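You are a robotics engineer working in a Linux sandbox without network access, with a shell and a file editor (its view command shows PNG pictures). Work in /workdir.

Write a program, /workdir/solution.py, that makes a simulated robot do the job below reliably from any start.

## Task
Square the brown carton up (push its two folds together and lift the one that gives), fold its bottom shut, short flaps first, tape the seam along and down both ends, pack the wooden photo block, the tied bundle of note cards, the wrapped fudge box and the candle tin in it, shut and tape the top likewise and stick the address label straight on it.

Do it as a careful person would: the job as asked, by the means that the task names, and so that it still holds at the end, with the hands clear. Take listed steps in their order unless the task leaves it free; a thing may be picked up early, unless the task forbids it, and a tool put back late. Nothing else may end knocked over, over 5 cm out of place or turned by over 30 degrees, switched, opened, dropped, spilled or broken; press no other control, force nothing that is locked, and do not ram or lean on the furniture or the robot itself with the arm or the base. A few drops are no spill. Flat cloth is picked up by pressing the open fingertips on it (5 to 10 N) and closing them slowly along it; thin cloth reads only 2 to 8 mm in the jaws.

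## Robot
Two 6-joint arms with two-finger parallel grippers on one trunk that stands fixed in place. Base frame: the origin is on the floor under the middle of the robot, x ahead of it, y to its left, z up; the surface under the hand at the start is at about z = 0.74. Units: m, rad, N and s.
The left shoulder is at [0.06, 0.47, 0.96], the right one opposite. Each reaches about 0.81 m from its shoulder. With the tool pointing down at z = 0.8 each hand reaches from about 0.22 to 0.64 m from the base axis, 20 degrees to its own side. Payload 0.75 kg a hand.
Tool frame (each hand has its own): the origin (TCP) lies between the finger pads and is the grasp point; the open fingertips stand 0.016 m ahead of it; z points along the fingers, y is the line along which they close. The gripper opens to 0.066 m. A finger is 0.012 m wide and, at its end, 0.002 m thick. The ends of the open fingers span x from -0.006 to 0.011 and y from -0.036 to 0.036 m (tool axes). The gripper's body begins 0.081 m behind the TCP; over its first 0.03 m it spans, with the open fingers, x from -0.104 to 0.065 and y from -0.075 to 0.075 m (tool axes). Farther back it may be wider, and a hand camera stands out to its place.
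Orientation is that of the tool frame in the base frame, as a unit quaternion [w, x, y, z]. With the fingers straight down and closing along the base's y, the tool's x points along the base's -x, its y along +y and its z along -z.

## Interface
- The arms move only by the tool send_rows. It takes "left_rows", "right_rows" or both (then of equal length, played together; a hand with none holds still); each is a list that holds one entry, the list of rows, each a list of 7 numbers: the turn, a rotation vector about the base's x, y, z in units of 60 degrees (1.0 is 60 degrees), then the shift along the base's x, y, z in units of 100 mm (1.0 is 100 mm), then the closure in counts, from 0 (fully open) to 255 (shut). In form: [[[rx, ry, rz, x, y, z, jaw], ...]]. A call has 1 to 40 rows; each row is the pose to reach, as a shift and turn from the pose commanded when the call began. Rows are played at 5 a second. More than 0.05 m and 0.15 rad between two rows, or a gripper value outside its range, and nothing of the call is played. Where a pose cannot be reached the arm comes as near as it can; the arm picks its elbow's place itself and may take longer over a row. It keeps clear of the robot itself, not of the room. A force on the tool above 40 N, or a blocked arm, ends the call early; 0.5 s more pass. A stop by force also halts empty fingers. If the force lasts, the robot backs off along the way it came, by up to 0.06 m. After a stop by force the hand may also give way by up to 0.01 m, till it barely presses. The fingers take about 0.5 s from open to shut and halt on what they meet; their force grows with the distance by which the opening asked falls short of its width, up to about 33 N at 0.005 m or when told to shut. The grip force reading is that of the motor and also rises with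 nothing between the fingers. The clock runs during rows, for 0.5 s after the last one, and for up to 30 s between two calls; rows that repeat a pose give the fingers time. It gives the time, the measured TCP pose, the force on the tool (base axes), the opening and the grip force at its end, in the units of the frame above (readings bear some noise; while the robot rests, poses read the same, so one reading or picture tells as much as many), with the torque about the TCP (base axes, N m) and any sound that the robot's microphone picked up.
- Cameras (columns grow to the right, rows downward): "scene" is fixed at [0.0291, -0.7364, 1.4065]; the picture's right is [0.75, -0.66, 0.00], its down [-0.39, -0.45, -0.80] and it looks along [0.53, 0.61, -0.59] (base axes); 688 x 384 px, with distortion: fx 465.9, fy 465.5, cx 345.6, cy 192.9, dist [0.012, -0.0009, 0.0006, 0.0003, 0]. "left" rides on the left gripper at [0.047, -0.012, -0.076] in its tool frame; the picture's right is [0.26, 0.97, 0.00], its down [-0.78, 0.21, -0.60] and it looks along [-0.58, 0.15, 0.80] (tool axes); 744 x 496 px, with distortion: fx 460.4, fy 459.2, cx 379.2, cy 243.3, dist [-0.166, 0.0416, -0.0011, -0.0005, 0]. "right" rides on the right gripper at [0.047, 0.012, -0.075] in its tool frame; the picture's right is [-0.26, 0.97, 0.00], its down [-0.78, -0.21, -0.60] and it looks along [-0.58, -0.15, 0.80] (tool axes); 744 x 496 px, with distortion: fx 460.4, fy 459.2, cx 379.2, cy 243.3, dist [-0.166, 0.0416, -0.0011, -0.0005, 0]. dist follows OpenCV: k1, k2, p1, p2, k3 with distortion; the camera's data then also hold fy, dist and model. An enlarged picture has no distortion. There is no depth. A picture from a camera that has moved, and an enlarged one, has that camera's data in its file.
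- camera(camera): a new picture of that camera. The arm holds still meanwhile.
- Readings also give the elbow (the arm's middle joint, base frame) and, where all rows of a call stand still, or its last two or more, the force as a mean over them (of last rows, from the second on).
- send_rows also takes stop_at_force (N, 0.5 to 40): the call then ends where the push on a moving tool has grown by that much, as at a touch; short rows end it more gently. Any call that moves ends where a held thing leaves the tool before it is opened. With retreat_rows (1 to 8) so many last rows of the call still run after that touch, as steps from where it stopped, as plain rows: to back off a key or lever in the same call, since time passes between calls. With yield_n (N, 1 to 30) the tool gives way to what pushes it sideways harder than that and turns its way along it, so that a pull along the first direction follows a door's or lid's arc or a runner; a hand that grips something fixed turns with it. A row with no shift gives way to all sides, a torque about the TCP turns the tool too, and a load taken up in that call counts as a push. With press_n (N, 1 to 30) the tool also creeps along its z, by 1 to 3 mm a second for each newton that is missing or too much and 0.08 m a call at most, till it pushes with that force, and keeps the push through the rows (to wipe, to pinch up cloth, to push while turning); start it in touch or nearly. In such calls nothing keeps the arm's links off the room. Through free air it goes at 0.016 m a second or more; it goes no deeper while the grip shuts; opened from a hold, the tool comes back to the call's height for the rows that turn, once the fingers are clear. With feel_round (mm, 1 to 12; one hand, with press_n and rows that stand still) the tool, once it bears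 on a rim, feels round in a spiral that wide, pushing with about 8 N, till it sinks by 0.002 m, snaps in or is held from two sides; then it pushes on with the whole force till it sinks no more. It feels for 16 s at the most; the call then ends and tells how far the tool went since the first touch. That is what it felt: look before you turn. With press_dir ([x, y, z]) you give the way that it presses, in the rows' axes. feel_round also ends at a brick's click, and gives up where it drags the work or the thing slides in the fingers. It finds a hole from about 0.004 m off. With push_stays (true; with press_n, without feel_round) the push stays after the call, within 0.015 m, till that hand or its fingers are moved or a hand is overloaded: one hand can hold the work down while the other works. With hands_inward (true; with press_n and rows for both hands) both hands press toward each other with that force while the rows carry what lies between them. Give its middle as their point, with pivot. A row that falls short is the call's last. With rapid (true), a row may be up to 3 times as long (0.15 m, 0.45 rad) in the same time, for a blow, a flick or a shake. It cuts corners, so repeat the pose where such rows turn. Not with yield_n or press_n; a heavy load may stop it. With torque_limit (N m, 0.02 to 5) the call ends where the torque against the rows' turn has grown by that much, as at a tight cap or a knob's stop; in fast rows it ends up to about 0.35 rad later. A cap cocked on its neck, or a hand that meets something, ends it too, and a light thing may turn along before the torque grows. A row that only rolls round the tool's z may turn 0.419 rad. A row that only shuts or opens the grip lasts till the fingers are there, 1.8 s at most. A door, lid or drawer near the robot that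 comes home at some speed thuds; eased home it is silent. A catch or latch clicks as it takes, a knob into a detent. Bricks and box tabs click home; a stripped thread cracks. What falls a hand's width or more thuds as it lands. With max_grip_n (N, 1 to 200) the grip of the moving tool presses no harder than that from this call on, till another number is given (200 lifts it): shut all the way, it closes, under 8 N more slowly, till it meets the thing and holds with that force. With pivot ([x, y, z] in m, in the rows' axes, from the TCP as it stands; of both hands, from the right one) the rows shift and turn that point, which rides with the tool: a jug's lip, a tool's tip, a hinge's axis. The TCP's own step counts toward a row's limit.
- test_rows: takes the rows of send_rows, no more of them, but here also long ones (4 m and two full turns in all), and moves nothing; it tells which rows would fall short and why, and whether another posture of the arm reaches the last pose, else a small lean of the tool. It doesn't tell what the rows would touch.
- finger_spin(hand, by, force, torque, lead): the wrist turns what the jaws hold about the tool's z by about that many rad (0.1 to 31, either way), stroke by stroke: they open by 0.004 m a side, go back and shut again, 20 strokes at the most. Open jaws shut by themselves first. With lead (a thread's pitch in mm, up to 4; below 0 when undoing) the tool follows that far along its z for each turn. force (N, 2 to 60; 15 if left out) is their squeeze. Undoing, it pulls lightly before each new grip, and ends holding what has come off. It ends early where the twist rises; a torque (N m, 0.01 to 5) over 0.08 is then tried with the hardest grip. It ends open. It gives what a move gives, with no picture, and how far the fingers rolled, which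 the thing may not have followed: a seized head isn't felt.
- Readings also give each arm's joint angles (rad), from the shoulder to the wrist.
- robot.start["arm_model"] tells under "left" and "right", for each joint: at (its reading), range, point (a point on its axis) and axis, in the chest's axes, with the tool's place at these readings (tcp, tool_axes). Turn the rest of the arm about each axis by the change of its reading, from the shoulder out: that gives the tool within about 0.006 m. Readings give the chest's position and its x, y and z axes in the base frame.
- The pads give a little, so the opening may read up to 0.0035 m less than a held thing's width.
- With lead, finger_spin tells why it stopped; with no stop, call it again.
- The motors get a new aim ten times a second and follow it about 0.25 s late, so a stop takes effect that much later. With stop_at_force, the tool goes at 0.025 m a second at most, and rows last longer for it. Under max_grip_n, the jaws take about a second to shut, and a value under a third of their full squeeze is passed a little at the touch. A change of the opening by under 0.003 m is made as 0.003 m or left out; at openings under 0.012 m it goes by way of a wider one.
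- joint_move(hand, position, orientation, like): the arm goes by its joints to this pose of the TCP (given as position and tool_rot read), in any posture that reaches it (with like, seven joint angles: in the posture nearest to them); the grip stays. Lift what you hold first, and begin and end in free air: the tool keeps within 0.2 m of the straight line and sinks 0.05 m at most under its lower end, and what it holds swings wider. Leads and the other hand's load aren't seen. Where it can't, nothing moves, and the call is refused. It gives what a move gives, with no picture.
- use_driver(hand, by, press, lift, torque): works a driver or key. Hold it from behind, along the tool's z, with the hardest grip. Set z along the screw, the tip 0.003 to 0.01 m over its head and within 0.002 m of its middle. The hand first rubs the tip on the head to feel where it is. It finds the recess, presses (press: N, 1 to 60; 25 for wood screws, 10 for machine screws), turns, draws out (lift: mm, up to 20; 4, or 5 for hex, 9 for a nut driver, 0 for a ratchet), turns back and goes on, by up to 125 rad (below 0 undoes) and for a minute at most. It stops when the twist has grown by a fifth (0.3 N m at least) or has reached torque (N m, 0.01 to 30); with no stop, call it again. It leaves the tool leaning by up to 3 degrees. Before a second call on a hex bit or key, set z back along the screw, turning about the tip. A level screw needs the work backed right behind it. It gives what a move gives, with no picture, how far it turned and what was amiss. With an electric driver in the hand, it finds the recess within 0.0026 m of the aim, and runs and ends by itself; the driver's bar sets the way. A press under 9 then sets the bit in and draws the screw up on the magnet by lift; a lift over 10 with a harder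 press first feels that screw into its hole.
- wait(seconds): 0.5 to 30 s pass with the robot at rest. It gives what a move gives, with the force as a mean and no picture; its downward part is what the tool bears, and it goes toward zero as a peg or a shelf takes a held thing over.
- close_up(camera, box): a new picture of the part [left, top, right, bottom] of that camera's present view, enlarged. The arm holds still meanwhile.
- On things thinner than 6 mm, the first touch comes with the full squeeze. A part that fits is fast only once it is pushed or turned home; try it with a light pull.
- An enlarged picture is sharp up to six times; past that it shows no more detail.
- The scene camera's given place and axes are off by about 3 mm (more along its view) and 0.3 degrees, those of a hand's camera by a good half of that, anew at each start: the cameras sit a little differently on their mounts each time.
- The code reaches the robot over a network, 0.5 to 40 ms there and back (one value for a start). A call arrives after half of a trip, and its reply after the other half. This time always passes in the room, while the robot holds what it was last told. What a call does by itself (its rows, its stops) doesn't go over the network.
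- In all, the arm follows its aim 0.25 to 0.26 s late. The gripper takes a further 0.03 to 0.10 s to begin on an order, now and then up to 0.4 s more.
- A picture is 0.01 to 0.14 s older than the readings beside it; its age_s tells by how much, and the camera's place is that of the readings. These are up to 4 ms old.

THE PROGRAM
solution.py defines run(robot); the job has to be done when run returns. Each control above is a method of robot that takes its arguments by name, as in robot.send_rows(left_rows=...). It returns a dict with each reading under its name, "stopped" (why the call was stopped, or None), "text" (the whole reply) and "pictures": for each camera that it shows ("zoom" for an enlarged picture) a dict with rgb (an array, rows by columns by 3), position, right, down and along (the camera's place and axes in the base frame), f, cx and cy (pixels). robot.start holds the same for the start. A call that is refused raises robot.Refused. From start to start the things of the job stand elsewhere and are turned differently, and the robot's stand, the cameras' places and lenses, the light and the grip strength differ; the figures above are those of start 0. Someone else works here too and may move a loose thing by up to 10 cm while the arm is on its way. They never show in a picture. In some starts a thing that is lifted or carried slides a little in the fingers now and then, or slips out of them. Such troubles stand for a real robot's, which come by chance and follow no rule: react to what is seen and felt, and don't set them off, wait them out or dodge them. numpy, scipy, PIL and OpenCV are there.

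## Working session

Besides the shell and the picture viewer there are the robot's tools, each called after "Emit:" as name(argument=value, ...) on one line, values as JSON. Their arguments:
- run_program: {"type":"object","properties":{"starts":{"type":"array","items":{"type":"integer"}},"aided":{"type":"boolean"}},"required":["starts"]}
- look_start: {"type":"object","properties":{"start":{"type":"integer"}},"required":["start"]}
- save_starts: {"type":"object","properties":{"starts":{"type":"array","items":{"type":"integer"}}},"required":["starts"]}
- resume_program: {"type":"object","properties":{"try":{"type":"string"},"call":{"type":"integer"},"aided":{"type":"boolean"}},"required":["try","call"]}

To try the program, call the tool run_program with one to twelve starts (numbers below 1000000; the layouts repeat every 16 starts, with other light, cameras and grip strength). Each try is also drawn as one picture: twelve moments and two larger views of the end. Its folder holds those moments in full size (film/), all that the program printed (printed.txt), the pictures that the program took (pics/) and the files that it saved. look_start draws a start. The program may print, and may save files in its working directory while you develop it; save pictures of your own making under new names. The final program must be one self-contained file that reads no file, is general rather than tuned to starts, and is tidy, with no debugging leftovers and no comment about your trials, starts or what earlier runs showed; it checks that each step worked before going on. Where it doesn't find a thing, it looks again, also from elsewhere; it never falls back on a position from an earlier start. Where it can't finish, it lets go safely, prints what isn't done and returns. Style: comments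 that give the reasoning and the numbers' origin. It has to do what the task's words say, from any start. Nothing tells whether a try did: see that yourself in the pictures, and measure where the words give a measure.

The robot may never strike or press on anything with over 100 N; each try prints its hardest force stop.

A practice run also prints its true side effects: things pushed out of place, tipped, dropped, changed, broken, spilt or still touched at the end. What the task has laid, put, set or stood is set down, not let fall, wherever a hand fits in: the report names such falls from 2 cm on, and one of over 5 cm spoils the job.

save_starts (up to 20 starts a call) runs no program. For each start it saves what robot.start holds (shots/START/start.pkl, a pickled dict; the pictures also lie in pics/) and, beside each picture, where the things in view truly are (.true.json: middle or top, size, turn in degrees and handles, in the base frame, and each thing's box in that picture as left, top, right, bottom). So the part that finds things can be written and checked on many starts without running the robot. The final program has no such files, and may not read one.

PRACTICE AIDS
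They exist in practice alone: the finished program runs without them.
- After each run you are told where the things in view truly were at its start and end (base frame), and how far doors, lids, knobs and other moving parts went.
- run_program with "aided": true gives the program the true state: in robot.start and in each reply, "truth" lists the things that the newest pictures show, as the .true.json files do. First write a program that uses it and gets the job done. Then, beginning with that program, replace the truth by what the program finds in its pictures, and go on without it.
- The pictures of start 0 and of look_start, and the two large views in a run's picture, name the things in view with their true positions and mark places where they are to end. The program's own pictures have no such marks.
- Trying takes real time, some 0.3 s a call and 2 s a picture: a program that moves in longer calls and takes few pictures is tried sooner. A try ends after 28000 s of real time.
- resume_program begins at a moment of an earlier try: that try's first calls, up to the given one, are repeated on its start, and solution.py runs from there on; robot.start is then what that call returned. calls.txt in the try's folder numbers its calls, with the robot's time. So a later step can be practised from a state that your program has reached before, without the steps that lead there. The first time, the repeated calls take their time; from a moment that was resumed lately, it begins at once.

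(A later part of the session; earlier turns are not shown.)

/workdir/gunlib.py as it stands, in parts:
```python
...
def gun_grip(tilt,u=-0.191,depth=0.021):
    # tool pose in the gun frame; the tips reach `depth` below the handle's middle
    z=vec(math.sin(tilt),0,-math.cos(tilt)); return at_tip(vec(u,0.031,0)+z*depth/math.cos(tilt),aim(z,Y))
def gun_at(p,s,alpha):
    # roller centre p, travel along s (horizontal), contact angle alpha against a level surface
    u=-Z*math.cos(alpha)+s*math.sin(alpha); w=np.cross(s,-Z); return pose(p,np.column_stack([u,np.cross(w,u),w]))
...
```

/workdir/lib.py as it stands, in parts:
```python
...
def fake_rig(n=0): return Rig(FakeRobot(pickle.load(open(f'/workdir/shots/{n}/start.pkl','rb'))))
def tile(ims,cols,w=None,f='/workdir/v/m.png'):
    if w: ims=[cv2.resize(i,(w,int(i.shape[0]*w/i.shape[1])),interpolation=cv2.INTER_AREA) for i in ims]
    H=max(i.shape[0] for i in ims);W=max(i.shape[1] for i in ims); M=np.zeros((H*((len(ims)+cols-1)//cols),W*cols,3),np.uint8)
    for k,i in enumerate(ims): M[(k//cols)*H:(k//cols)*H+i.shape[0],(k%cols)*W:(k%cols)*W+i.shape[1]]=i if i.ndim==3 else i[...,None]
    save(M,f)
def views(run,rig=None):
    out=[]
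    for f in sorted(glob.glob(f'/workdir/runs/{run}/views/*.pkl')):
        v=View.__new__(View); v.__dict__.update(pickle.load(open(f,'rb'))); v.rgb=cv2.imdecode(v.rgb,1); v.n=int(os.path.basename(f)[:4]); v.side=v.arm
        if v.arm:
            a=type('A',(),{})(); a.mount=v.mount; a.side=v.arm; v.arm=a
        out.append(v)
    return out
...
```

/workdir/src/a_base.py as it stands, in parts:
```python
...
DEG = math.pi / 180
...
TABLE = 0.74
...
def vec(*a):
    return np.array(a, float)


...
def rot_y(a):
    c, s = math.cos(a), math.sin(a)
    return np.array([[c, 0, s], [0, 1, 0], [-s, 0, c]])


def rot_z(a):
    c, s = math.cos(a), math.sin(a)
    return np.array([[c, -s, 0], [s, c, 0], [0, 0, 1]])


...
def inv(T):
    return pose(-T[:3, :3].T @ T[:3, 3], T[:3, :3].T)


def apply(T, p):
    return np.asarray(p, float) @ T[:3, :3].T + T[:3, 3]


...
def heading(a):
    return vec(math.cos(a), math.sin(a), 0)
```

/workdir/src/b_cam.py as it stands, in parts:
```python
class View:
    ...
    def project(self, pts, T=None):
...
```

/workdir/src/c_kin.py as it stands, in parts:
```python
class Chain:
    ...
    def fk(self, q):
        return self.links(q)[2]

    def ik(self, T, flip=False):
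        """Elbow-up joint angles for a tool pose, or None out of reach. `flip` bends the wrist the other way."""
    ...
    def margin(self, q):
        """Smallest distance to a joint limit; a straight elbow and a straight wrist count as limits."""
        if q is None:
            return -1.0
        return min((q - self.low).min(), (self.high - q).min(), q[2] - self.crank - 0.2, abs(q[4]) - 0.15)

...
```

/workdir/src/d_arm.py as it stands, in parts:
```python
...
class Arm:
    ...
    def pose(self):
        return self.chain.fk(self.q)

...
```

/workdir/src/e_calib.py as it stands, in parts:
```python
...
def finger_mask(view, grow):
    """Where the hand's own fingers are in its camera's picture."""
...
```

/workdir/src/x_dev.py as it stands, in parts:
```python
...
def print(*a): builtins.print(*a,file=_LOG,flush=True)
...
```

Emit:
run_program(starts=[16,17,18,19,20,21,22,23], aided=true)

```text
start 16: the program ran to its end; ended at 137 s after 51 calls; force stops 0; side effects: none; picture: runs/046_start16/film.png
truly, at the start (base frame, m): brown carton middle [0.433, -0.187, 0.742], turned -98.0 degrees; wooden photo block middle [0.381, 0.142, 0.752], turned -179.0 degrees; brown carton inside top [0.391, -0.181, 0.813], turned -98.0 degrees; tied bundle of note cards middle [0.4, 0.016, 0.75], turned -112.0 degrees; wrapped fudge box middle [0.485, 0.18, 0.757], turned 86.0 degrees; candle tin middle [0.301, -0.026, 0.757], turned -81.0 degrees; address label middle [0.538, 0.02, 0.815], turned -74.0 degrees; brown carton left bottom flap middle [0.358, -0.146, 0.748], turned to 0.0 degrees (shut 90.0, open 0.0); label feeder middle [0.563, 0.027, 0.777], turned -74.0 degrees; brown carton front bottom flap middle [0.35, -0.175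, 0.742], turned to 0.0 degrees (shut 90.0, open 0.0); brown carton left wall middle [0.437, -0.157, 0.748], turned to 2.0 degrees (shut 90.0, open 0.0); brown carton back bottom flap middle [0.33, -0.314, 0.751], turned to 0.0 degrees (shut 90.0, open 0.0); brown carton back wall middle [0.413, -0.326, 0.751], turned to 178.0 degrees (shut 90.0, open 0.0); brown carton right bottom flap middle [0.329, -0.344, 0.744], turned to -0.0 degrees (shut 90.0, open 0.0); brown carton left top flap middle [0.516, -0.169, 0.748], turned to 0.0 degrees (shut 90.0, open 0.0); brown carton front top flap middle [0.516, -0.199, 0.742], turned to 0.0 degrees (shut 90.0, open 0.0)
truly, at the end (base frame, m): brown carton middle [0.433, -0.187, 0.742], turned -98.0 degrees; wooden photo block middle [0.381, 0.142, 0.752], turned -179.0 degrees; brown carton inside top [0.391, -0.181, 0.813], turned -98.0 degrees; tied bundle of note cards middle [0.4, 0.016, 0.75], turned -112.0 degrees; wrapped fudge box middle [0.485, 0.18, 0.757], turned 86.0 degrees; candle tin middle [0.301, -0.026, 0.757], turned -81.0 degrees; address label middle [0.538, 0.02, 0.815], turned -74.0 degrees; red tape gun middle [0.49, -0.592, 0.769], turned -4.0 degrees; brown carton right bottom flap middle [0.329, -0.344, 0.744], turned to -0.0 degrees (shut 90.0, open 0.0); brown carton right wall middle [0.408, -0.356, 0.744], turned to 2.0 degrees (shut 90.0, open 0.0); brown carton back bottom flap middle [0.33, -0.314, 0.751], turned to 0.0 degrees (shut 90.0, open 0.0); brown carton back wall middle [0.413, -0.326, 0.751], turned to 178.0 degrees (shut 90.0, open 0.0)
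truly, parts that move: brown carton left bottom flap turns from 90 (shut) to 0 (open) degrees: 0 at the start, 0 to 0 on the way, 0 at the end; brown carton front bottom flap turns from 90 (shut) to 0 (open) degrees: 0 at the start, 0 to 0 on the way, 0 at the end; brown carton left wall turns from 90 (shut) to 0 (open) degrees: 2 at the start, 2 to 2 on the way, 2 at the end; brown carton back bottom flap turns from 90 (shut) to 0 (open) degrees: 0 at the start, 0 to 0 on the way, 0 at the end; brown carton back wall turns from 90 (shut) to 0 (open) degrees: 178 at the start, 178 to 178 on the way, 178 at the end; brown carton right bottom flap turns from 90 (shut) to 0 (open) degrees: -0 at the start, -0 to -0 on the way, -0 at the end; brown carton left top flap turns from 90 (shut) to 0 (open) degrees: 0 at the start, 0 to 0 on the way, 0 at the end; brown carton front top flap turns from 90 (shut) to 0 (open) degrees: 0 at the start, 0 to 0 on the way, 0 at the end

start 17: the program ran to its end; ended at 142 s after 51 calls; force stops 0; side effects: none; picture: runs/046_start17/film.png
truly, at the start (base frame, m): brown carton middle [0.437, -0.073, 0.742], turned -117.0 degrees; wooden photo block middle [0.345, 0.162, 0.752], turned 94.0 degrees; brown carton inside top [0.4, -0.054, 0.813], turned -117.0 degrees; tied bundle of note cards middle [0.431, 0.299, 0.75], turned 155.0 degrees; candle tin middle [0.455, 0.133, 0.757], turned -135.0 degrees; address label middle [0.566, 0.227, 0.815], turned -75.0 degrees; label feeder middle [0.591, 0.233, 0.777], turned -75.0 degrees; brown carton back bottom flap middle [0.299, -0.16, 0.751], turned to 0.0 degrees (shut 90.0, open 0.0); brown carton back wall middle [0.374, -0.198, 0.751], turned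 to 178.0 degrees (shut 90.0, open 0.0); brown carton front bottom flap middle [0.362, -0.036, 0.742], turned to 0.0 degrees (shut 90.0, open 0.0); brown carton right bottom flap middle [0.289, -0.189, 0.744], turned to -0.0 degrees (shut 90.0, open 0.0); brown carton left bottom flap middle [0.379, -0.01, 0.748], turned to 0.0 degrees (shut 90.0, open 0.0); brown carton left wall middle [0.451, -0.046, 0.748], turned to 2.0 degrees (shut 90.0, open 0.0); brown carton right wall middle [0.36, -0.225, 0.744], turned to 2.0 degrees (shut 90.0, open 0.0); brown carton back top flap middle [0.449, -0.236, 0.751], turned to 0.0 degrees (shut 90.0, open 0.0); brown carton front top flap middle [0.512, -0.111, 0.742], turned to 0.0 degrees (shut 90.0, open 0.0)
truly, at the end (base frame, m): brown carton middle [0.437, -0.073, 0.742], turned -117.0 degrees; wooden photo block middle [0.345, 0.162, 0.752], turned 94.0 degrees; brown carton inside top [0.4, -0.054, 0.813], turned -117.0 degrees; tied bundle of note cards middle [0.431, 0.299, 0.75], turned 155.0 degrees; wrapped fudge box middle [0.306, 0.262, 0.757], turned 103.0 degrees; candle tin middle [0.455, 0.133, 0.757], turned -135.0 degrees; address label middle [0.566, 0.227, 0.815], turned -75.0 degrees; red tape gun middle [0.455, -0.406, 0.769], turned -5.0 degrees; cardboard base middle [0.484, -0.748, 0.745], turned 121.0 degrees
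truly, parts that move: brown carton back bottom flap turns from 90 (shut) to 0 (open) degrees: 0 at the start, 0 to 0 on the way, 0 at the end; brown carton back wall turns from 90 (shut) to 0 (open) degrees: 178 at the start, 178 to 178 on the way, 178 at the end; brown carton front bottom flap turns from 90 (shut) to 0 (open) degrees: 0 at the start, 0 to 0 on the way, 0 at the end; brown carton right bottom flap turns from 90 (shut) to 0 (open) degrees: -0 at the start, -0 to -0 on the way, -0 at the end; brown carton left bottom flap turns from 90 (shut) to 0 (open) degrees: 0 at the start, 0 to 0 on the way, 0 at the end; brown carton left wall turns from 90 (shut) to 0 (open) degrees: 2 at the start, 2 to 2 on the way, 2 at the end; brown carton right wall turns from 90 (shut) to 0 (open) degrees: 2 at the start, 2 to 2 on the way, 2 at the end; brown carton back top flap turns from 90 (shut) to 0 (open) degrees: 0 at the start, 0 to 0 on the way, 0 at the end

start 18: the program ran to its end; ended at 137 s after 51 calls; force stops 0; side effects: none; picture: runs/046_start18/film.png
truly, at the start (base frame, m): brown carton middle [0.482, -0.1, 0.742], turned -77.0 degrees; wooden photo block middle [0.345, 0.038, 0.752], turned -90.0 degrees; brown carton inside top [0.441, -0.109, 0.813], turned -77.0 degrees; tied bundle of note cards middle [0.474, 0.099, 0.75], turned -127.0 degrees; wrapped fudge box middle [0.369, 0.159, 0.757], turned -38.0 degrees; candle tin middle [0.493, 0.222, 0.757], turned 71.0 degrees; address label middle [0.643, 0.127, 0.815], turned -69.0 degrees; brown carton left bottom flap middle [0.397, -0.089, 0.748], turned to 0.0 degrees (shut 90.0, open 0.0); brown carton front bottom flap middle [0.4, -0.119, 0.742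], turned to 0.0 degrees (shut 90.0, open 0.0); brown carton back bottom flap middle [0.432, -0.255, 0.751], turned to 0.0 degrees (shut 90.0, open 0.0); brown carton left wall middle [0.475, -0.07, 0.748], turned to 2.0 degrees (shut 90.0, open 0.0); brown carton right bottom flap middle [0.443, -0.283, 0.744], turned to -0.0 degrees (shut 90.0, open 0.0); label feeder middle [0.667, 0.136, 0.777], turned -69.0 degrees; brown carton back wall middle [0.514, -0.236, 0.751], turned to 178.0 degrees (shut 90.0, open 0.0); brown carton left top flap middle [0.553, -0.052, 0.748], turned to 0.0 degrees (shut 90.0, open 0.0); brown carton right wall middle [0.521, -0.265, 0.744], turned to 2.0 degrees (shut 90.0, open 0.0)
truly, at the end (base frame, m): brown carton middle [0.482, -0.1, 0.742], turned -77.0 degrees; wooden photo block middle [0.345, 0.038, 0.752], turned -90.0 degrees; brown carton inside top [0.441, -0.109, 0.813], turned -77.0 degrees; tied bundle of note cards middle [0.474, 0.099, 0.75], turned -127.0 degrees; wrapped fudge box middle [0.369, 0.159, 0.757], turned -38.0 degrees; candle tin middle [0.493, 0.222, 0.757], turned 71.0 degrees; address label middle [0.643, 0.127, 0.815], turned -69.0 degrees; red tape gun middle [0.491, -0.485, 0.769], turned 22.0 degrees; cardboard base middle [0.379, -0.861, 0.745], turned 80.0 degrees
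truly, parts that move: brown carton left bottom flap turns from 90 (shut) to 0 (open) degrees: 0 at the start, 0 to 0 on the way, 0 at the end; brown carton front bottom flap turns from 90 (shut) to 0 (open) degrees: 0 at the start, 0 to 0 on the way, 0 at the end; brown carton back bottom flap turns from 90 (shut) to 0 (open) degrees: 0 at the start, 0 to 0 on the way, 0 at the end; brown carton left wall turns from 90 (shut) to 0 (open) degrees: 2 at the start, 2 to 2 on the way, 2 at the end; brown carton right bottom flap turns from 90 (shut) to 0 (open) degrees: -0 at the start, -0 to -0 on the way, -0 at the end; brown carton back wall turns from 90 (shut) to 0 (open) degrees: 178 at the start, 178 to 178 on the way, 178 at the end; brown carton left top flap turns from 90 (shut) to 0 (open) degrees: 0 at the start, 0 to 0 on the way, 0 at the end; brown carton right wall turns from 90 (shut) to 0 (open) degrees: 2 at the start, 2 to 2 on the way, 2 at the end

start 19: the program ran to its end; ended at 137 s after 51 calls; force stops 0; side effects: none; picture: runs/046_start19/film.png
truly, at the start (base frame, m): brown carton middle [0.33, -0.244, 0.742], turned -85.0 degrees; wooden photo block middle [0.36, -0.028, 0.752], turned -15.0 degrees; brown carton inside top [0.288, -0.248, 0.813], turned -85.0 degrees; tied bundle of note cards middle [0.475, -0.039, 0.75], turned -48.0 degrees; wrapped fudge box middle [0.324, 0.067, 0.757], turned 96.0 degrees; candle tin middle [0.424, 0.082, 0.757], turned 16.0 degrees; address label middle [0.578, -0.054, 0.815], turned -99.0 degrees; brown carton back wall middle [0.342, -0.384, 0.751], turned to 178.0 degrees (shut 90.0, open 0.0); brown carton back top flap middle [0.425, -0.377, 0.751], turned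 to 0.0 degrees (shut 90.0, open 0.0); brown carton right top flap middle [0.424, -0.407, 0.744], turned to -0.0 degrees (shut 90.0, open 0.0); brown carton right wall middle [0.344, -0.414, 0.744], turned to 2.0 degrees (shut 90.0, open 0.0); brown carton back bottom flap middle [0.258, -0.391, 0.751], turned to 0.0 degrees (shut 90.0, open 0.0); brown carton front top flap middle [0.413, -0.237, 0.742], turned to 0.0 degrees (shut 90.0, open 0.0); brown carton right bottom flap middle [0.265, -0.421, 0.744], turned to -0.0 degrees (shut 90.0, open 0.0); brown carton left top flap middle [0.407, -0.208, 0.748], turned to 0.0 degrees (shut 90.0, open 0.0); brown carton left wall middle [0.327, -0.214, 0.748], turned to 2.0 degrees (shut 90.0, open 0.0)
truly, at the end (base frame, m): brown carton middle [0.33, -0.244, 0.742], turned -85.0 degrees; wooden photo block middle [0.36, -0.028, 0.752], turned -15.0 degrees; brown carton inside top [0.288, -0.248, 0.813], turned -85.0 degrees; tied bundle of note cards middle [0.475, -0.039, 0.75], turned -48.0 degrees; wrapped fudge box middle [0.324, 0.067, 0.757], turned 96.0 degrees; candle tin middle [0.424, 0.082, 0.757], turned 16.0 degrees; address label middle [0.578, -0.054, 0.815], turned -99.0 degrees; brown carton right bottom flap middle [0.265, -0.421, 0.744], turned to -0.0 degrees (shut 90.0, open 0.0); brown carton back bottom flap middle [0.258, -0.391, 0.751], turned to 0.0 degrees (shut 90.0, open 0.0); brown carton right wall middle [0.344, -0.414, 0.744], turned to 2.0 degrees (shut 90.0, open 0.0); brown carton back wall middle [0.342, -0.384, 0.751], turned to 178.0 degrees (shut 90.0, open 0.0); brown carton right top flap middle [0.424, -0.407, 0.744], turned to -0.0 degrees (shut 90.0, open 0.0); brown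 carton back top flap middle [0.425, -0.377, 0.751], turned to 0.0 degrees (shut 90.0, open 0.0); red tape gun middle [0.511, -0.699, 0.769], turned 0.0 degrees
truly, parts that move: brown carton back wall turns from 90 (shut) to 0 (open) degrees: 178 at the start, 178 to 178 on the way, 178 at the end; brown carton back top flap turns from 90 (shut) to 0 (open) degrees: 0 at the start, 0 to 0 on the way, 0 at the end; brown carton right top flap turns from 90 (shut) to 0 (open) degrees: -0 at the start, -0 to -0 on the way, -0 at the end; brown carton right wall turns from 90 (shut) to 0 (open) degrees: 2 at the start, 2 to 2 on the way, 2 at the end; brown carton back bottom flap turns from 90 (shut) to 0 (open) degrees: 0 at the start, 0 to 0 on the way, 0 at the end; brown carton front top flap turns from 90 (shut) to 0 (open) degrees: 0 at the start, 0 to 0 on the way, 0 at the end; brown carton right bottom flap turns from 90 (shut) to 0 (open) degrees: -0 at the start, -0 to -0 on the way, -0 at the end; brown carton left top flap turns from 90 (shut) to 0 (open) degrees: 0 at the start, 0 to 0 on the way, 0 at the end

start 20: the program ran to its end; ended at 137 s after 51 calls; force stops 0; side effects: none; picture: runs/046_start20/film.png
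truly, at the start (base frame, m): brown carton middle [0.428, -0.221, 0.742], turned -71.0 degrees; wooden photo block middle [0.412, 0.171, 0.752], turned -85.0 degrees; brown carton inside top [0.388, -0.234, 0.813], turned -71.0 degrees; tied bundle of note cards middle [0.368, -0.044, 0.75], turned 19.0 degrees; wrapped fudge box middle [0.339, 0.067, 0.757], turned -98.0 degrees; candle tin middle [0.306, 0.181, 0.757], turned 35.0 degrees; address label middle [0.572, 0.096, 0.815], turned -78.0 degrees; brown carton left bottom flap middle [0.342, -0.218, 0.748], turned to 0.0 degrees (shut 90.0, open 0.0); brown carton front bottom flap middle [0.348, -0.247, 0.742], turned to 0.0 degrees (shut 90.0, open 0.0); brown carton left wall middle [0.418, -0.192, 0.748], turned to 2.0 degrees (shut 90.0, open 0.0); brown carton left top flap middle [0.494, -0.167, 0.748], turned to 0.0 degrees (shut 90.0, open 0.0); brown carton back bottom flap middle [0.393, -0.38, 0.751], turned to 0.0 degrees (shut 90.0, open 0.0); brown carton front top flap middle [0.507, -0.194, 0.742], turned to 0.0 degrees (shut 90.0, open 0.0); brown carton back wall middle [0.472, -0.353, 0.751], turned to 178.0 degrees (shut 90.0, open 0.0); brown carton back top flap middle [0.552, -0.326, 0.751], turned to 0.0 degrees (shut 90.0, open 0.0); label feeder middle [0.597, 0.101, 0.777], turned -78.0 degrees
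truly, at the end (base frame, m): brown carton middle [0.428, -0.221, 0.742], turned -71.0 degrees; wooden photo block middle [0.412, 0.171, 0.752], turned -85.0 degrees; brown carton inside top [0.388, -0.234, 0.813], turned -71.0 degrees; tied bundle of note cards middle [0.368, -0.044, 0.75], turned 19.0 degrees; wrapped fudge box middle [0.339, 0.067, 0.757], turned -98.0 degrees; candle tin middle [0.306, 0.181, 0.757], turned 35.0 degrees; address label middle [0.572, 0.096, 0.815], turned -78.0 degrees; brown carton back bottom flap middle [0.393, -0.38, 0.751], turned to 0.0 degrees (shut 90.0, open 0.0); red tape gun middle [0.503, -0.596, 0.769], turned 6.0 degrees; brown carton back wall middle [0.472, -0.353, 0.751], turned to 178.0 degrees (shut 90.0, open 0.0); cardboard base middle [0.374, -0.861, 0.745], turned 76.0 degrees
truly, parts that move: brown carton left bottom flap turns from 90 (shut) to 0 (open) degrees: 0 at the start, 0 to 0 on the way, 0 at the end; brown carton front bottom flap turns from 90 (shut) to 0 (open) degrees: 0 at the start, 0 to 0 on the way, 0 at the end; brown carton left wall turns from 90 (shut) to 0 (open) degrees: 2 at the start, 2 to 2 on the way, 2 at the end; brown carton left top flap turns from 90 (shut) to 0 (open) degrees: 0 at the start, 0 to 0 on the way, 0 at the end; brown carton back bottom flap turns from 90 (shut) to 0 (open) degrees: 0 at the start, 0 to 0 on the way, 0 at the end; brown carton front top flap turns from 90 (shut) to 0 (open) degrees: 0 at the start, 0 to 0 on the way, 0 at the end; brown carton back wall turns from 90 (shut) to 0 (open) degrees: 178 at the start, 178 to 178 on the way, 178 at the end; brown carton back top flap turns from 90 (shut) to 0 (open) degrees: 0 at the start, 0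 to 0 on the way, 0 at the end

start 21: the program ran to its end; ended at 137 s after 51 calls; force stops 0; side effects: none; picture: runs/046_start21/film.png
truly, at the start (base frame, m): wooden photo block middle [0.341, 0.11, 0.752], turned -27.0 degrees; brown carton inside top [0.4, -0.105, 0.813], turned -111.0 degrees; tied bundle of note cards middle [0.469, 0.076, 0.75], turned -93.0 degrees; wrapped fudge box middle [0.357, 0.246, 0.757], turned -118.0 degrees; candle tin middle [0.545, 0.282, 0.757], turned 92.0 degrees; address label middle [0.57, 0.135, 0.815], turned -103.0 degrees; brown carton back bottom flap middle [0.31, -0.22, 0.751], turned to 0.0 degrees (shut 90.0, open 0.0); brown carton front bottom flap middle [0.361, -0.09, 0.742], turned to 0.0 degrees (shut 90.0, open 0.0); brown carton left bottom flap middle [0.375, -0.063, 0.748], turned to 0.0 degrees (shut 90.0, open 0.0); brown carton back wall middle [0.388, -0.25, 0.751], turned to 178.0 degrees (shut 90.0, open 0.0); brown carton left wall middle [0.45, -0.092, 0.748], turned to 2.0 degrees (shut 90.0, open 0.0); brown carton left top flap middle [0.524, -0.121, 0.748], turned to 0.0 degrees (shut 90.0, open 0.0); brown carton back top flap middle [0.466, -0.281, 0.751], turned to 0.0 degrees (shut 90.0, open 0.0); brown carton front top flap middle [0.517, -0.151, 0.742], turned to 0.0 degrees (shut 90.0, open 0.0)
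truly, at the end (base frame, m): brown carton middle [0.439, -0.12, 0.742], turned -111.0 degrees; wooden photo block middle [0.341, 0.11, 0.752], turned -27.0 degrees; brown carton inside top [0.4, -0.105, 0.813], turned -111.0 degrees; tied bundle of note cards middle [0.469, 0.076, 0.75], turned -93.0 degrees; wrapped fudge box middle [0.357, 0.246, 0.757], turned -118.0 degrees; candle tin middle [0.545, 0.282, 0.757], turned 92.0 degrees; address label middle [0.57, 0.135, 0.815], turned -103.0 degrees; cardboard base middle [0.271, -0.75, 0.745], turned 97.0 degrees; red tape gun middle [0.478, -0.487, 0.769], turned 4.0 degrees
truly, parts that move: brown carton back bottom flap turns from 90 (shut) to 0 (open) degrees: 0 at the start, 0 to 0 on the way, 0 at the end; brown carton front bottom flap turns from 90 (shut) to 0 (open) degrees: 0 at the start, 0 to 0 on the way, 0 at the end; brown carton left bottom flap turns from 90 (shut) to 0 (open) degrees: 0 at the start, 0 to 0 on the way, 0 at the end; brown carton back wall turns from 90 (shut) to 0 (open) degrees: 178 at the start, 178 to 178 on the way, 178 at the end; brown carton left wall turns from 90 (shut) to 0 (open) degrees: 2 at the start, 2 to 2 on the way, 2 at the end; brown carton left top flap turns from 90 (shut) to 0 (open) degrees: 0 at the start, 0 to 0 on the way, 0 at the end; brown carton back top flap turns from 90 (shut) to 0 (open) degrees: 0 at the start, 0 to 0 on the way, 0 at the end; brown carton front top flap turns from 90 (shut) to 0 (open) degrees: 0 at the start, 0 to 0 on the way, 0 at the end

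start 22: the program ran to its end; ended at 144 s after 51 calls; force stops 0; side effects: none; picture: runs/046_start22/film.png
truly, at the start (base frame, m): brown carton middle [0.457, -0.231, 0.742], turned -92.0 degrees; wooden photo block middle [0.394, -0.049, 0.752], turned -76.0 degrees; brown carton inside top [0.415, -0.23, 0.813], turned -92.0 degrees; tied bundle of note cards middle [0.498, -0.07, 0.75], turned 76.0 degrees; wrapped fudge box middle [0.428, 0.193, 0.757], turned -26.0 degrees; candle tin middle [0.486, 0.056, 0.757], turned 142.0 degrees; address label middle [0.628, 0.062, 0.815], turned -85.0 degrees; brown carton left bottom flap middle [0.378, -0.198, 0.748], turned to 0.0 degrees (shut 90.0, open 0.0); brown carton front bottom flap middle [0.373, -0.228, 0.742], turned to 0.0 degrees (shut 90.0, open 0.0); brown carton back bottom flap middle [0.368, -0.368, 0.751], turned to 0.0 degrees (shut 90.0, open 0.0); brown carton left wall middle [0.458, -0.201, 0.748], turned to 2.0 degrees (shut 90.0, open 0.0); brown carton right bottom flap middle [0.37, -0.398, 0.744], turned to -0.0 degrees (shut 90.0, open 0.0); brown carton back wall middle [0.451, -0.371, 0.751], turned to 178.0 degrees (shut 90.0, open 0.0); brown carton right wall middle [0.45, -0.402, 0.744], turned to 2.0 degrees (shut 90.0, open 0.0); brown carton left top flap middle [0.538, -0.204, 0.748], turned to 0.0 degrees (shut 90.0, open 0.0); label feeder middle [0.654, 0.064, 0.777], turned -85.0 degrees
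truly, at the end (base frame, m): brown carton middle [0.457, -0.231, 0.742], turned -92.0 degrees; wooden photo block middle [0.394, -0.049, 0.752], turned -76.0 degrees; brown carton inside top [0.415, -0.23, 0.813], turned -92.0 degrees; tied bundle of note cards middle [0.498, -0.07, 0.75], turned 76.0 degrees; wrapped fudge box middle [0.428, 0.193, 0.757], turned -26.0 degrees; candle tin middle [0.486, 0.056, 0.757], turned 142.0 degrees; address label middle [0.628, 0.062, 0.815], turned -85.0 degrees; brown carton right bottom flap middle [0.37, -0.398, 0.744], turned to -0.0 degrees (shut 90.0, open 0.0); brown carton back bottom flap middle [0.368, -0.368, 0.751], turned to 0.0 degrees (shut 90.0, open 0.0); red tape gun middle [0.522, -0.609, 0.769], turned 0.0 degrees; brown carton right wall middle [0.45, -0.402, 0.744], turned to 2.0 degrees (shut 90.0, open 0.0); brown carton back wall middle [0.451, -0.371, 0.751], turned to 178.0 degrees (shut 90.0, open 0.0); brown carton right top flap middle [0.53, -0.404, 0.744], turned to -0.0 degrees (shut 90.0, open 0.0)
truly, parts that move: brown carton left bottom flap turns from 90 (shut) to 0 (open) degrees: 0 at the start, 0 to 0 on the way, 0 at the end; brown carton front bottom flap turns from 90 (shut) to 0 (open) degrees: 0 at the start, 0 to 0 on the way, 0 at the end; brown carton back bottom flap turns from 90 (shut) to 0 (open) degrees: 0 at the start, 0 to 0 on the way, 0 at the end; brown carton left wall turns from 90 (shut) to 0 (open) degrees: 2 at the start, 2 to 2 on the way, 2 at the end; brown carton right bottom flap turns from 90 (shut) to 0 (open) degrees: -0 at the start, -0 to -0 on the way, -0 at the end; brown carton back wall turns from 90 (shut) to 0 (open) degrees: 178 at the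 start, 178 to 178 on the way, 178 at the end; brown carton right wall turns from 90 (shut) to 0 (open) degrees: 2 at the start, 2 to 2 on the way, 2 at the end; brown carton left top flap turns from 90 (shut) to 0 (open) degrees: 0 at the start, 0 to 0 on the way, 0 at the end

start 23: the program ran to its end; ended at 138 s after 51 calls; force stops 0; side effects: none; picture: runs/046_start23/film.png
truly, at the start (base frame, m): brown carton middle [0.386, -0.066, 0.742], turned -82.0 degrees; wooden photo block middle [0.324, 0.089, 0.752], turned -87.0 degrees; brown carton inside top [0.345, -0.072, 0.813], turned -82.0 degrees; tied bundle of note cards middle [0.449, 0.167, 0.75], turned -148.0 degrees; wrapped fudge box middle [0.354, 0.162, 0.757], turned -88.0 degrees; candle tin middle [0.413, 0.276, 0.757], turned 54.0 degrees; address label middle [0.611, 0.12, 0.815], turned -84.0 degrees; brown carton left bottom flap middle [0.303, -0.048, 0.748], turned to 0.0 degrees (shut 90.0, open 0.0); brown carton front bottom flap middle [0.303, -0.079, 0.742], turned to 0.0 degrees (shut 90.0, open 0.0); brown carton left wall middle [0.382, -0.037, 0.748], turned to 2.0 degrees (shut 90.0, open 0.0); brown carton back bottom flap middle [0.324, -0.217, 0.751], turned to 0.0 degrees (shut 90.0, open 0.0); brown carton back wall middle [0.407, -0.205, 0.751], turned to 178.0 degrees (shut 90.0, open 0.0); brown carton left top flap middle [0.461, -0.025, 0.748], turned to 0.0 degrees (shut 90.0, open 0.0); brown carton front top flap middle [0.469, -0.054, 0.742], turned to 0.0 degrees (shut 90.0, open 0.0); brown carton back top flap middle [0.49, -0.193, 0.751], turned to 0.0 degrees (shut 90.0, open 0.0); carton leaflet middle [0.724, -0.17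, 0.873], turned -91.0 degrees
truly, at the end (base frame, m): brown carton middle [0.386, -0.066, 0.742], turned -82.0 degrees; wooden photo block middle [0.324, 0.089, 0.752], turned -87.0 degrees; tied bundle of note cards middle [0.449, 0.167, 0.75], turned -148.0 degrees; wrapped fudge box middle [0.354, 0.162, 0.757], turned -88.0 degrees; candle tin middle [0.413, 0.276, 0.757], turned 54.0 degrees; address label middle [0.611, 0.12, 0.815], turned -84.0 degrees; red tape gun middle [0.453, -0.47, 0.769], turned 1.0 degrees; cardboard base middle [0.43, -0.746, 0.745], turned 86.0 degrees
truly, parts that move: brown carton left bottom flap turns from 90 (shut) to 0 (open) degrees: 0 at the start, 0 to 0 on the way, 0 at the end; brown carton front bottom flap turns from 90 (shut) to 0 (open) degrees: 0 at the start, 0 to 0 on the way, 0 at the end; brown carton left wall turns from 90 (shut) to 0 (open) degrees: 2 at the start, 2 to 2 on the way, 2 at the end; brown carton back bottom flap turns from 90 (shut) to 0 (open) degrees: 0 at the start, 0 to 0 on the way, 0 at the end; brown carton back wall turns from 90 (shut) to 0 (open) degrees: 178 at the start, 178 to 178 on the way, 178 at the end; brown carton left top flap turns from 90 (shut) to 0 (open) degrees: 0 at the start, 0 to 0 on the way, 0 at the end; brown carton front top flap turns from 90 (shut) to 0 (open) degrees: 0 at the start, 0 to 0 on the way, 0 at the end; brown carton back top flap turns from 90 (shut) to 0 (open) degrees: 0 at the start, 0 to 0 on the way, 0 at the end
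```

```bash
cd /workdir && python3 - <<'EOF'
from lib import *
ims=[]
for n in (16,17,19,22):
    V=[v for v in views(f'046_start{n}') if v.side][-6:]
    F=pose((0,0,TABLE),rot_z(-90*DEG)); acc=0; W=0
    for v in V:
        us=np.arange(-0.45,0.95,0.0015); vs=np.arange(0.9,0.1,-0.0015)
        P=apply(F,np.stack(np.broadcast_arrays(us[None,:],vs[:,None],0.0),-1)); uv=v.project(P).astype(np.float32)
        m=cv2.distanceTransform(np.pad((~finger_mask(v,6)).astype(np.uint8),1),cv2.DIST_L2,3)[1:-1,1:-1]
        w=(cv2.remap(m,uv[...,0],uv[...,1],cv2.INTER_LINEAR)/100)**8*(np.linalg.norm(P[...,:2]-v.T[:2,3],axis=-1)<0.5)
        acc=acc+cv2.remap(v.rgb,uv[...,0],uv[...,1],cv2.INTER_LINEAR)*w[...,None].astype(float); W=W+w
    im=(acc/(W[...,None]+1e-20)).astype(np.uint8)
    for x in np.arange(0.2,0.9,0.1):
        for y in np.arange(-0.9,0.45,0.1): cv2.circle(im,(int((0.45-y)/0.0015),int((0.9-x)/0.0015)),3 if abs(y)<.01 or abs(x-0.5)<.01 else 1,(0,255,0),-1)
    ims.append(im)
tile(ims,2)
EOF
```

```text
(no output)
```

View /workdir/v/m.png

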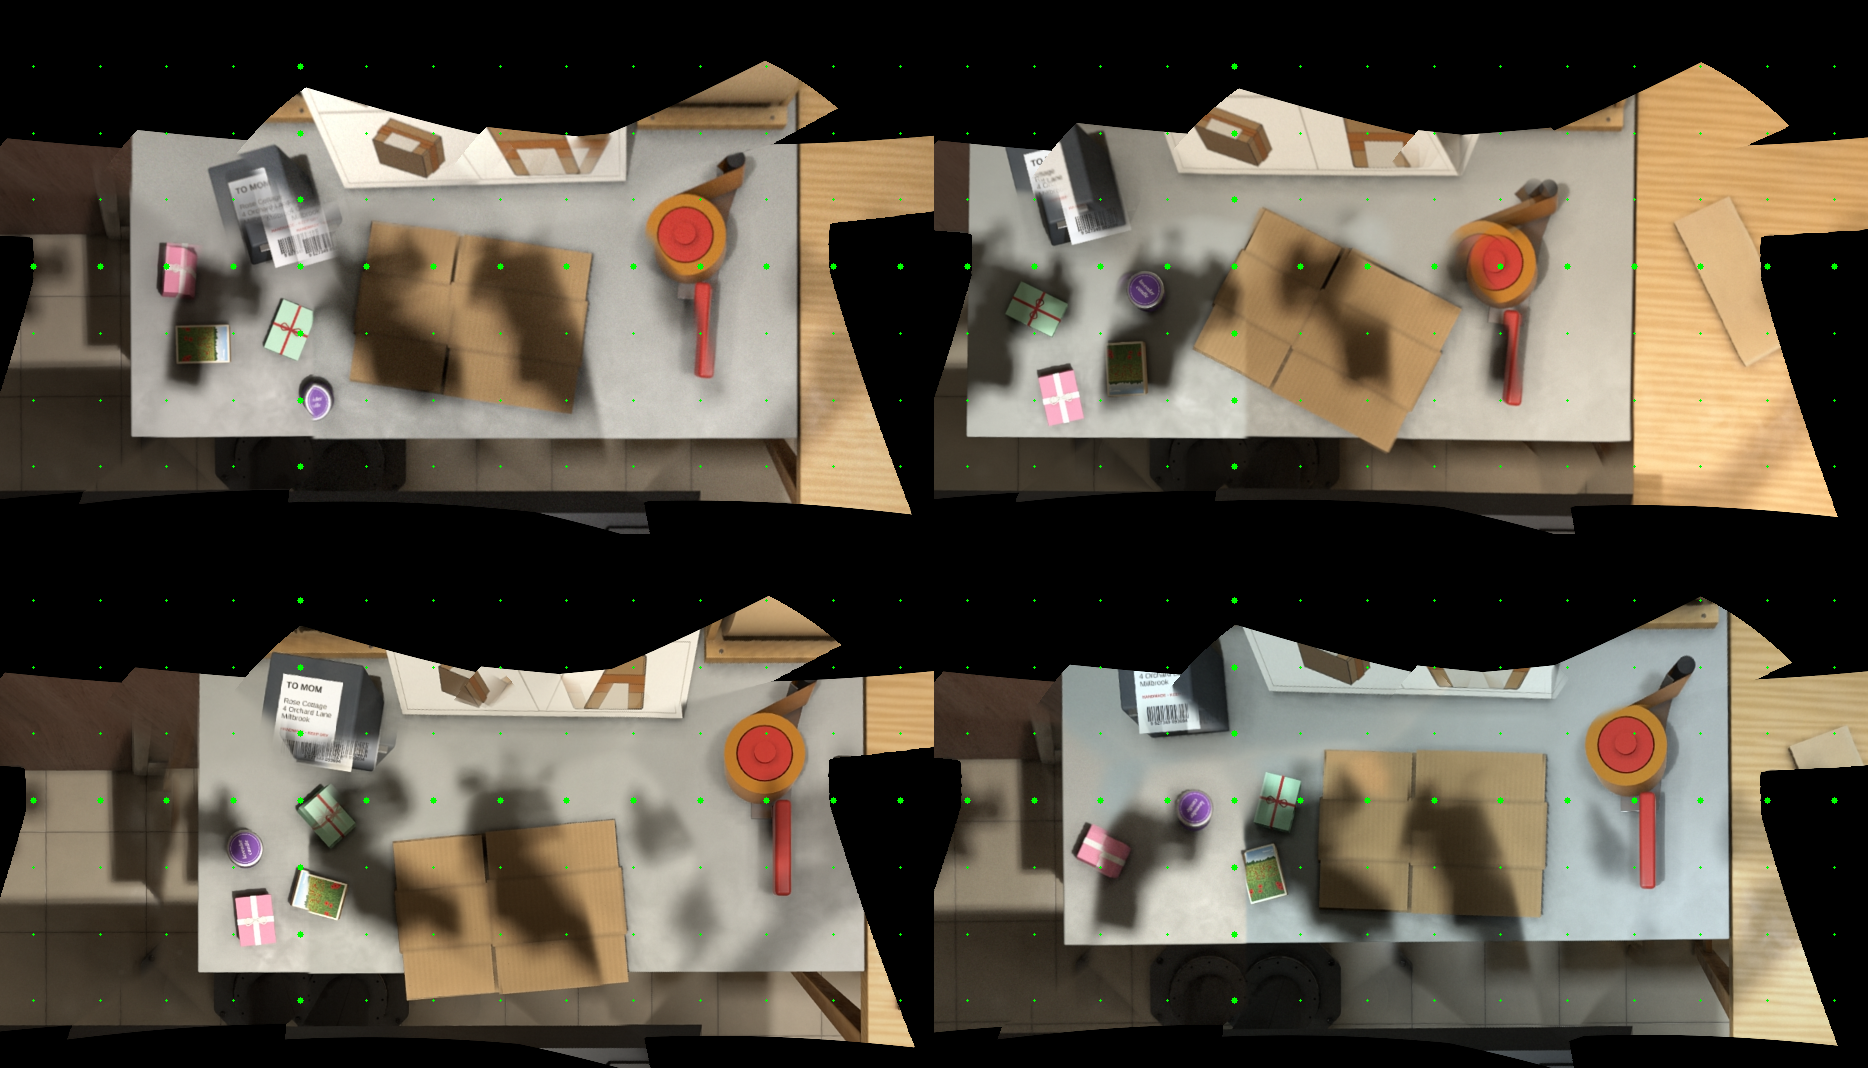

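```bash
cd /workdir && cat >> gunlib.py <<'EOF'
def grip_b(u=-0.185,depth=0.017,tilt=0):
    return gun_grip(tilt,u,depth)@pose(R=rot_z(math.pi))
def rise(G,H,turn,to,top=63):
    # handle up, the nose on the table; the gun turns by `turn` meanwhile and the grip goes to `to`
    P=[]; yaw0=math.atan2(G[1,0],G[0,0]); grip=(G@H)[:3,3]
    for s in np.linspace(0,1,22)[1:]:
        F=pose((0,0,0),rot_z(yaw0+turn*s)@rot_y(s*top*DEG)); p=grip+(to-grip)*s-(F@H)[:3,3]; p[2]=TABLE-apply(F,(0.008,0,-0.029))[2]
        P.append(pose(p,F[:3,:3])@H)
    return P
EOF
cat > scan2.py <<'EOF'
from lib import *
exec(open('gunlib.py').read())
rig=fake_rig(); L,R=rig.arms; H=grip_b()
for c,yaw in (((0.45,-0.559),17),((0.511,-0.699),0),((0.455,-0.47),20)):
  G=pose((*c,0.769),rot_z(yaw*DEG))@pose((0.1455,-0.0475,0))
  for turn,to in ((70,(0.42,-0.5)),(100,(0.42,-0.5)),(120,(0.45,-0.55))):
    P=[G@H]+rise(G,H,turn*DEG,vec(*to,0)); Q=[R.chain.ik(T) for T in P]
    print(c,turn,'margin',np.round([R.chain.margin(q) for q in Q[::3]],2),'nose',[np.round((T@inv(H))[:2,3],2).tolist() for T in P[::7]],np.round(Q[-1],2))
  qf=vec(0.0,-0.2,1.98,0,0.22,0)
  for s in np.linspace(0,1,6):
    T=R.chain.fk(Q[-1]+(qf-Q[-1])*s)@inv(H); print('    ',np.round(T[:3,3],3),np.round(T[:3,0],2))
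def tape_path(h): return [(0.135,h-0.05,20),(0.113,h,20),(0,h+0.012,0),(-0.09,h+0.012,-35),(-0.113,h,-45),(-0.113,h-0.05,-48),(-0.113,h-0.05,-25),(-0.15,h,-25)]
for psi in (130,140):
 s=heading(psi*DEG); print(psi)
 for x,z,al in tape_path(0.169):
    q=R.chain.ik(gun_at(vec(0.37,-0.01,TABLE)-s*x+Z*z,s,al*DEG)@H,True); print('  ',np.round(q,2),round(R.chain.margin(q),2))
EOF
python3 scan2.py
```

```text
(0.45, -0.559) 70 margin [0.52 0.53 0.56 0.6  0.64 0.67 0.67 0.65] nose [[0.6, -0.56], [0.57, -0.47], [0.51, -0.42], [0.46, -0.42]] [ 0.38  0.4   1.89 -0.94  1.55  2.39]
(0.45, -0.559) 100 margin [0.52 0.59 0.67 0.74 0.79 0.81 0.78 0.68] nose [[0.6, -0.56], [0.55, -0.44], [0.47, -0.39], [0.41, -0.41]] [ 0.43  0.18  2.25 -1.28  1.19  2.37]
(0.45, -0.559) 120 margin [0.52 0.65 0.77 0.83 0.9  0.88 0.76 0.63] nose [[0.6, -0.56], [0.55, -0.45], [0.45, -0.42], [0.41, -0.47]] [ 0.16  0.08  2.42 -1.8   0.81  2.42]
     [ 0.409 -0.469  0.76 ] [-0.33  0.31 -0.89]
     [ 0.375 -0.461  0.778] [-0.51  0.34 -0.79]
     [ 0.361 -0.441  0.81 ] [-0.63  0.32 -0.7 ]
     [ 0.371 -0.427  0.85 ] [-0.68  0.24 -0.7 ]
     [ 0.405 -0.426  0.895] [-0.61  0.12 -0.79]
     [ 0.456 -0.439  0.953] [-0.42  0.   -0.91]
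(0.511, -0.699) 70 margin [0.45 0.49 0.52 0.56 0.59 0.57 0.5  0.45] nose [[0.66, -0.75], [0.63, -0.6], [0.55, -0.49], [0.48, -0.43]] [ 0.32  0.52  1.68 -0.79  1.75  2.44]
(0.511, -0.699) 100 margin [0.45 0.55 0.61 0.67 0.74 0.77 0.75 0.68] nose [[0.66, -0.75], [0.62, -0.57], [0.52, -0.46], [0.44, -0.41]] [ 0.42  0.31  2.05 -1.07  1.4   2.37]
(0.511, -0.699) 120 margin [0.45 0.54 0.59 0.66 0.74 0.84 0.88 0.72] nose [[0.66, -0.75], [0.62, -0.57], [0.51, -0.47], [0.43, -0.46]] [ 0.24  0.19  2.24 -1.45  1.04  2.33]
     [ 0.434 -0.461  0.76 ] [-0.23  0.39 -0.89]
     [ 0.387 -0.43   0.779] [-0.47  0.47 -0.75]
     [ 0.365 -0.404  0.816] [-0.64  0.45 -0.63]
     [ 0.371 -0.396  0.857] [-0.7   0.33 -0.63]
     [ 0.404 -0.408  0.899] [-0.63  0.16 -0.76]
     [ 0.456 -0.439  0.953] [-0.42  0.   -0.91]
(0.455, -0.47) 70 margin [0.34 0.4  0.47 0.54 0.61 0.66 0.68 0.67] nose [[0.61, -0.46], [0.57, -0.4], [0.5, -0.39], [0.45, -0.42]] [ 0.39  0.38  1.92 -0.97  1.52  2.38]
(0.455, -0.47) 100 margin [0.34 0.46 0.58 0.68 0.76 0.8  0.78 0.68] nose [[0.61, -0.46], [0.55, -0.38], [0.46, -0.36], [0.4, -0.41]] [ 0.43  0.16  2.29 -1.32  1.16  2.38]
(0.455, -0.47) 120 margin [0.34 0.52 0.68 0.82 0.9  0.89 0.74 0.6 ] nose [[0.61, -0.46], [0.55, -0.38], [0.45, -0.39], [0.4, -0.47]] [ 0.13  0.06  2.44 -1.88  0.76  2.45]
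     [ 0.405 -0.472  0.76 ] [-0.35  0.29 -0.89]
     [ 0.374 -0.468  0.779] [-0.51  0.31 -0.8 ]
     [ 0.361 -0.449  0.81 ] [-0.63  0.3  -0.72]
     [ 0.372 -0.434  0.849] [-0.67  0.23 -0.71]
     [ 0.406 -0.429  0.895] [-0.6   0.12 -0.79]
     [ 0.456 -0.439  0.953] [-0.42  0.   -0.91]
130
   [ 0.48  0.25  2.11 -0.3  -0.82  0.56] 0.67
   [ 0.54  0.13  2.08 -0.26 -0.65  0.56] 0.5
   [ 1.05  0.12  1.96  0.65 -0.61 -0.55] 0.46
   [ 1.47  0.46  1.49  1.2  -0.84 -1.66] 0.69
   [ 1.54  0.62  1.32  1.26 -0.9  -1.88] 0.6
   [ 1.55  0.72  1.33  1.18 -0.95 -1.8 ] 0.5
   [ 1.46  0.52  1.58  1.08 -0.89 -1.3 ] 0.7
   [ 1.51  0.53  1.38  1.27 -0.86 -1.56] 0.69
140
   [ 0.43  0.37  1.91 -0.63 -0.82  0.81] 0.67
   [ 0.48  0.25  1.9  -0.65 -0.69  0.88] 0.54
   [ 0.95  0.11  1.97  0.16 -0.51 -0.14] 0.36
   [ 1.45  0.33  1.71  0.96 -0.72 -1.43] 0.57
   [ 1.54  0.46  1.6   1.03 -0.81 -1.65] 0.66
   [ 1.56  0.57  1.62  0.95 -0.89 -1.56] 0.65
   [ 1.43  0.4   1.79  0.83 -0.81 -1.08] 0.66
   [ 1.5   0.38  1.63  1.04 -0.75 -1.34] 0.6
```

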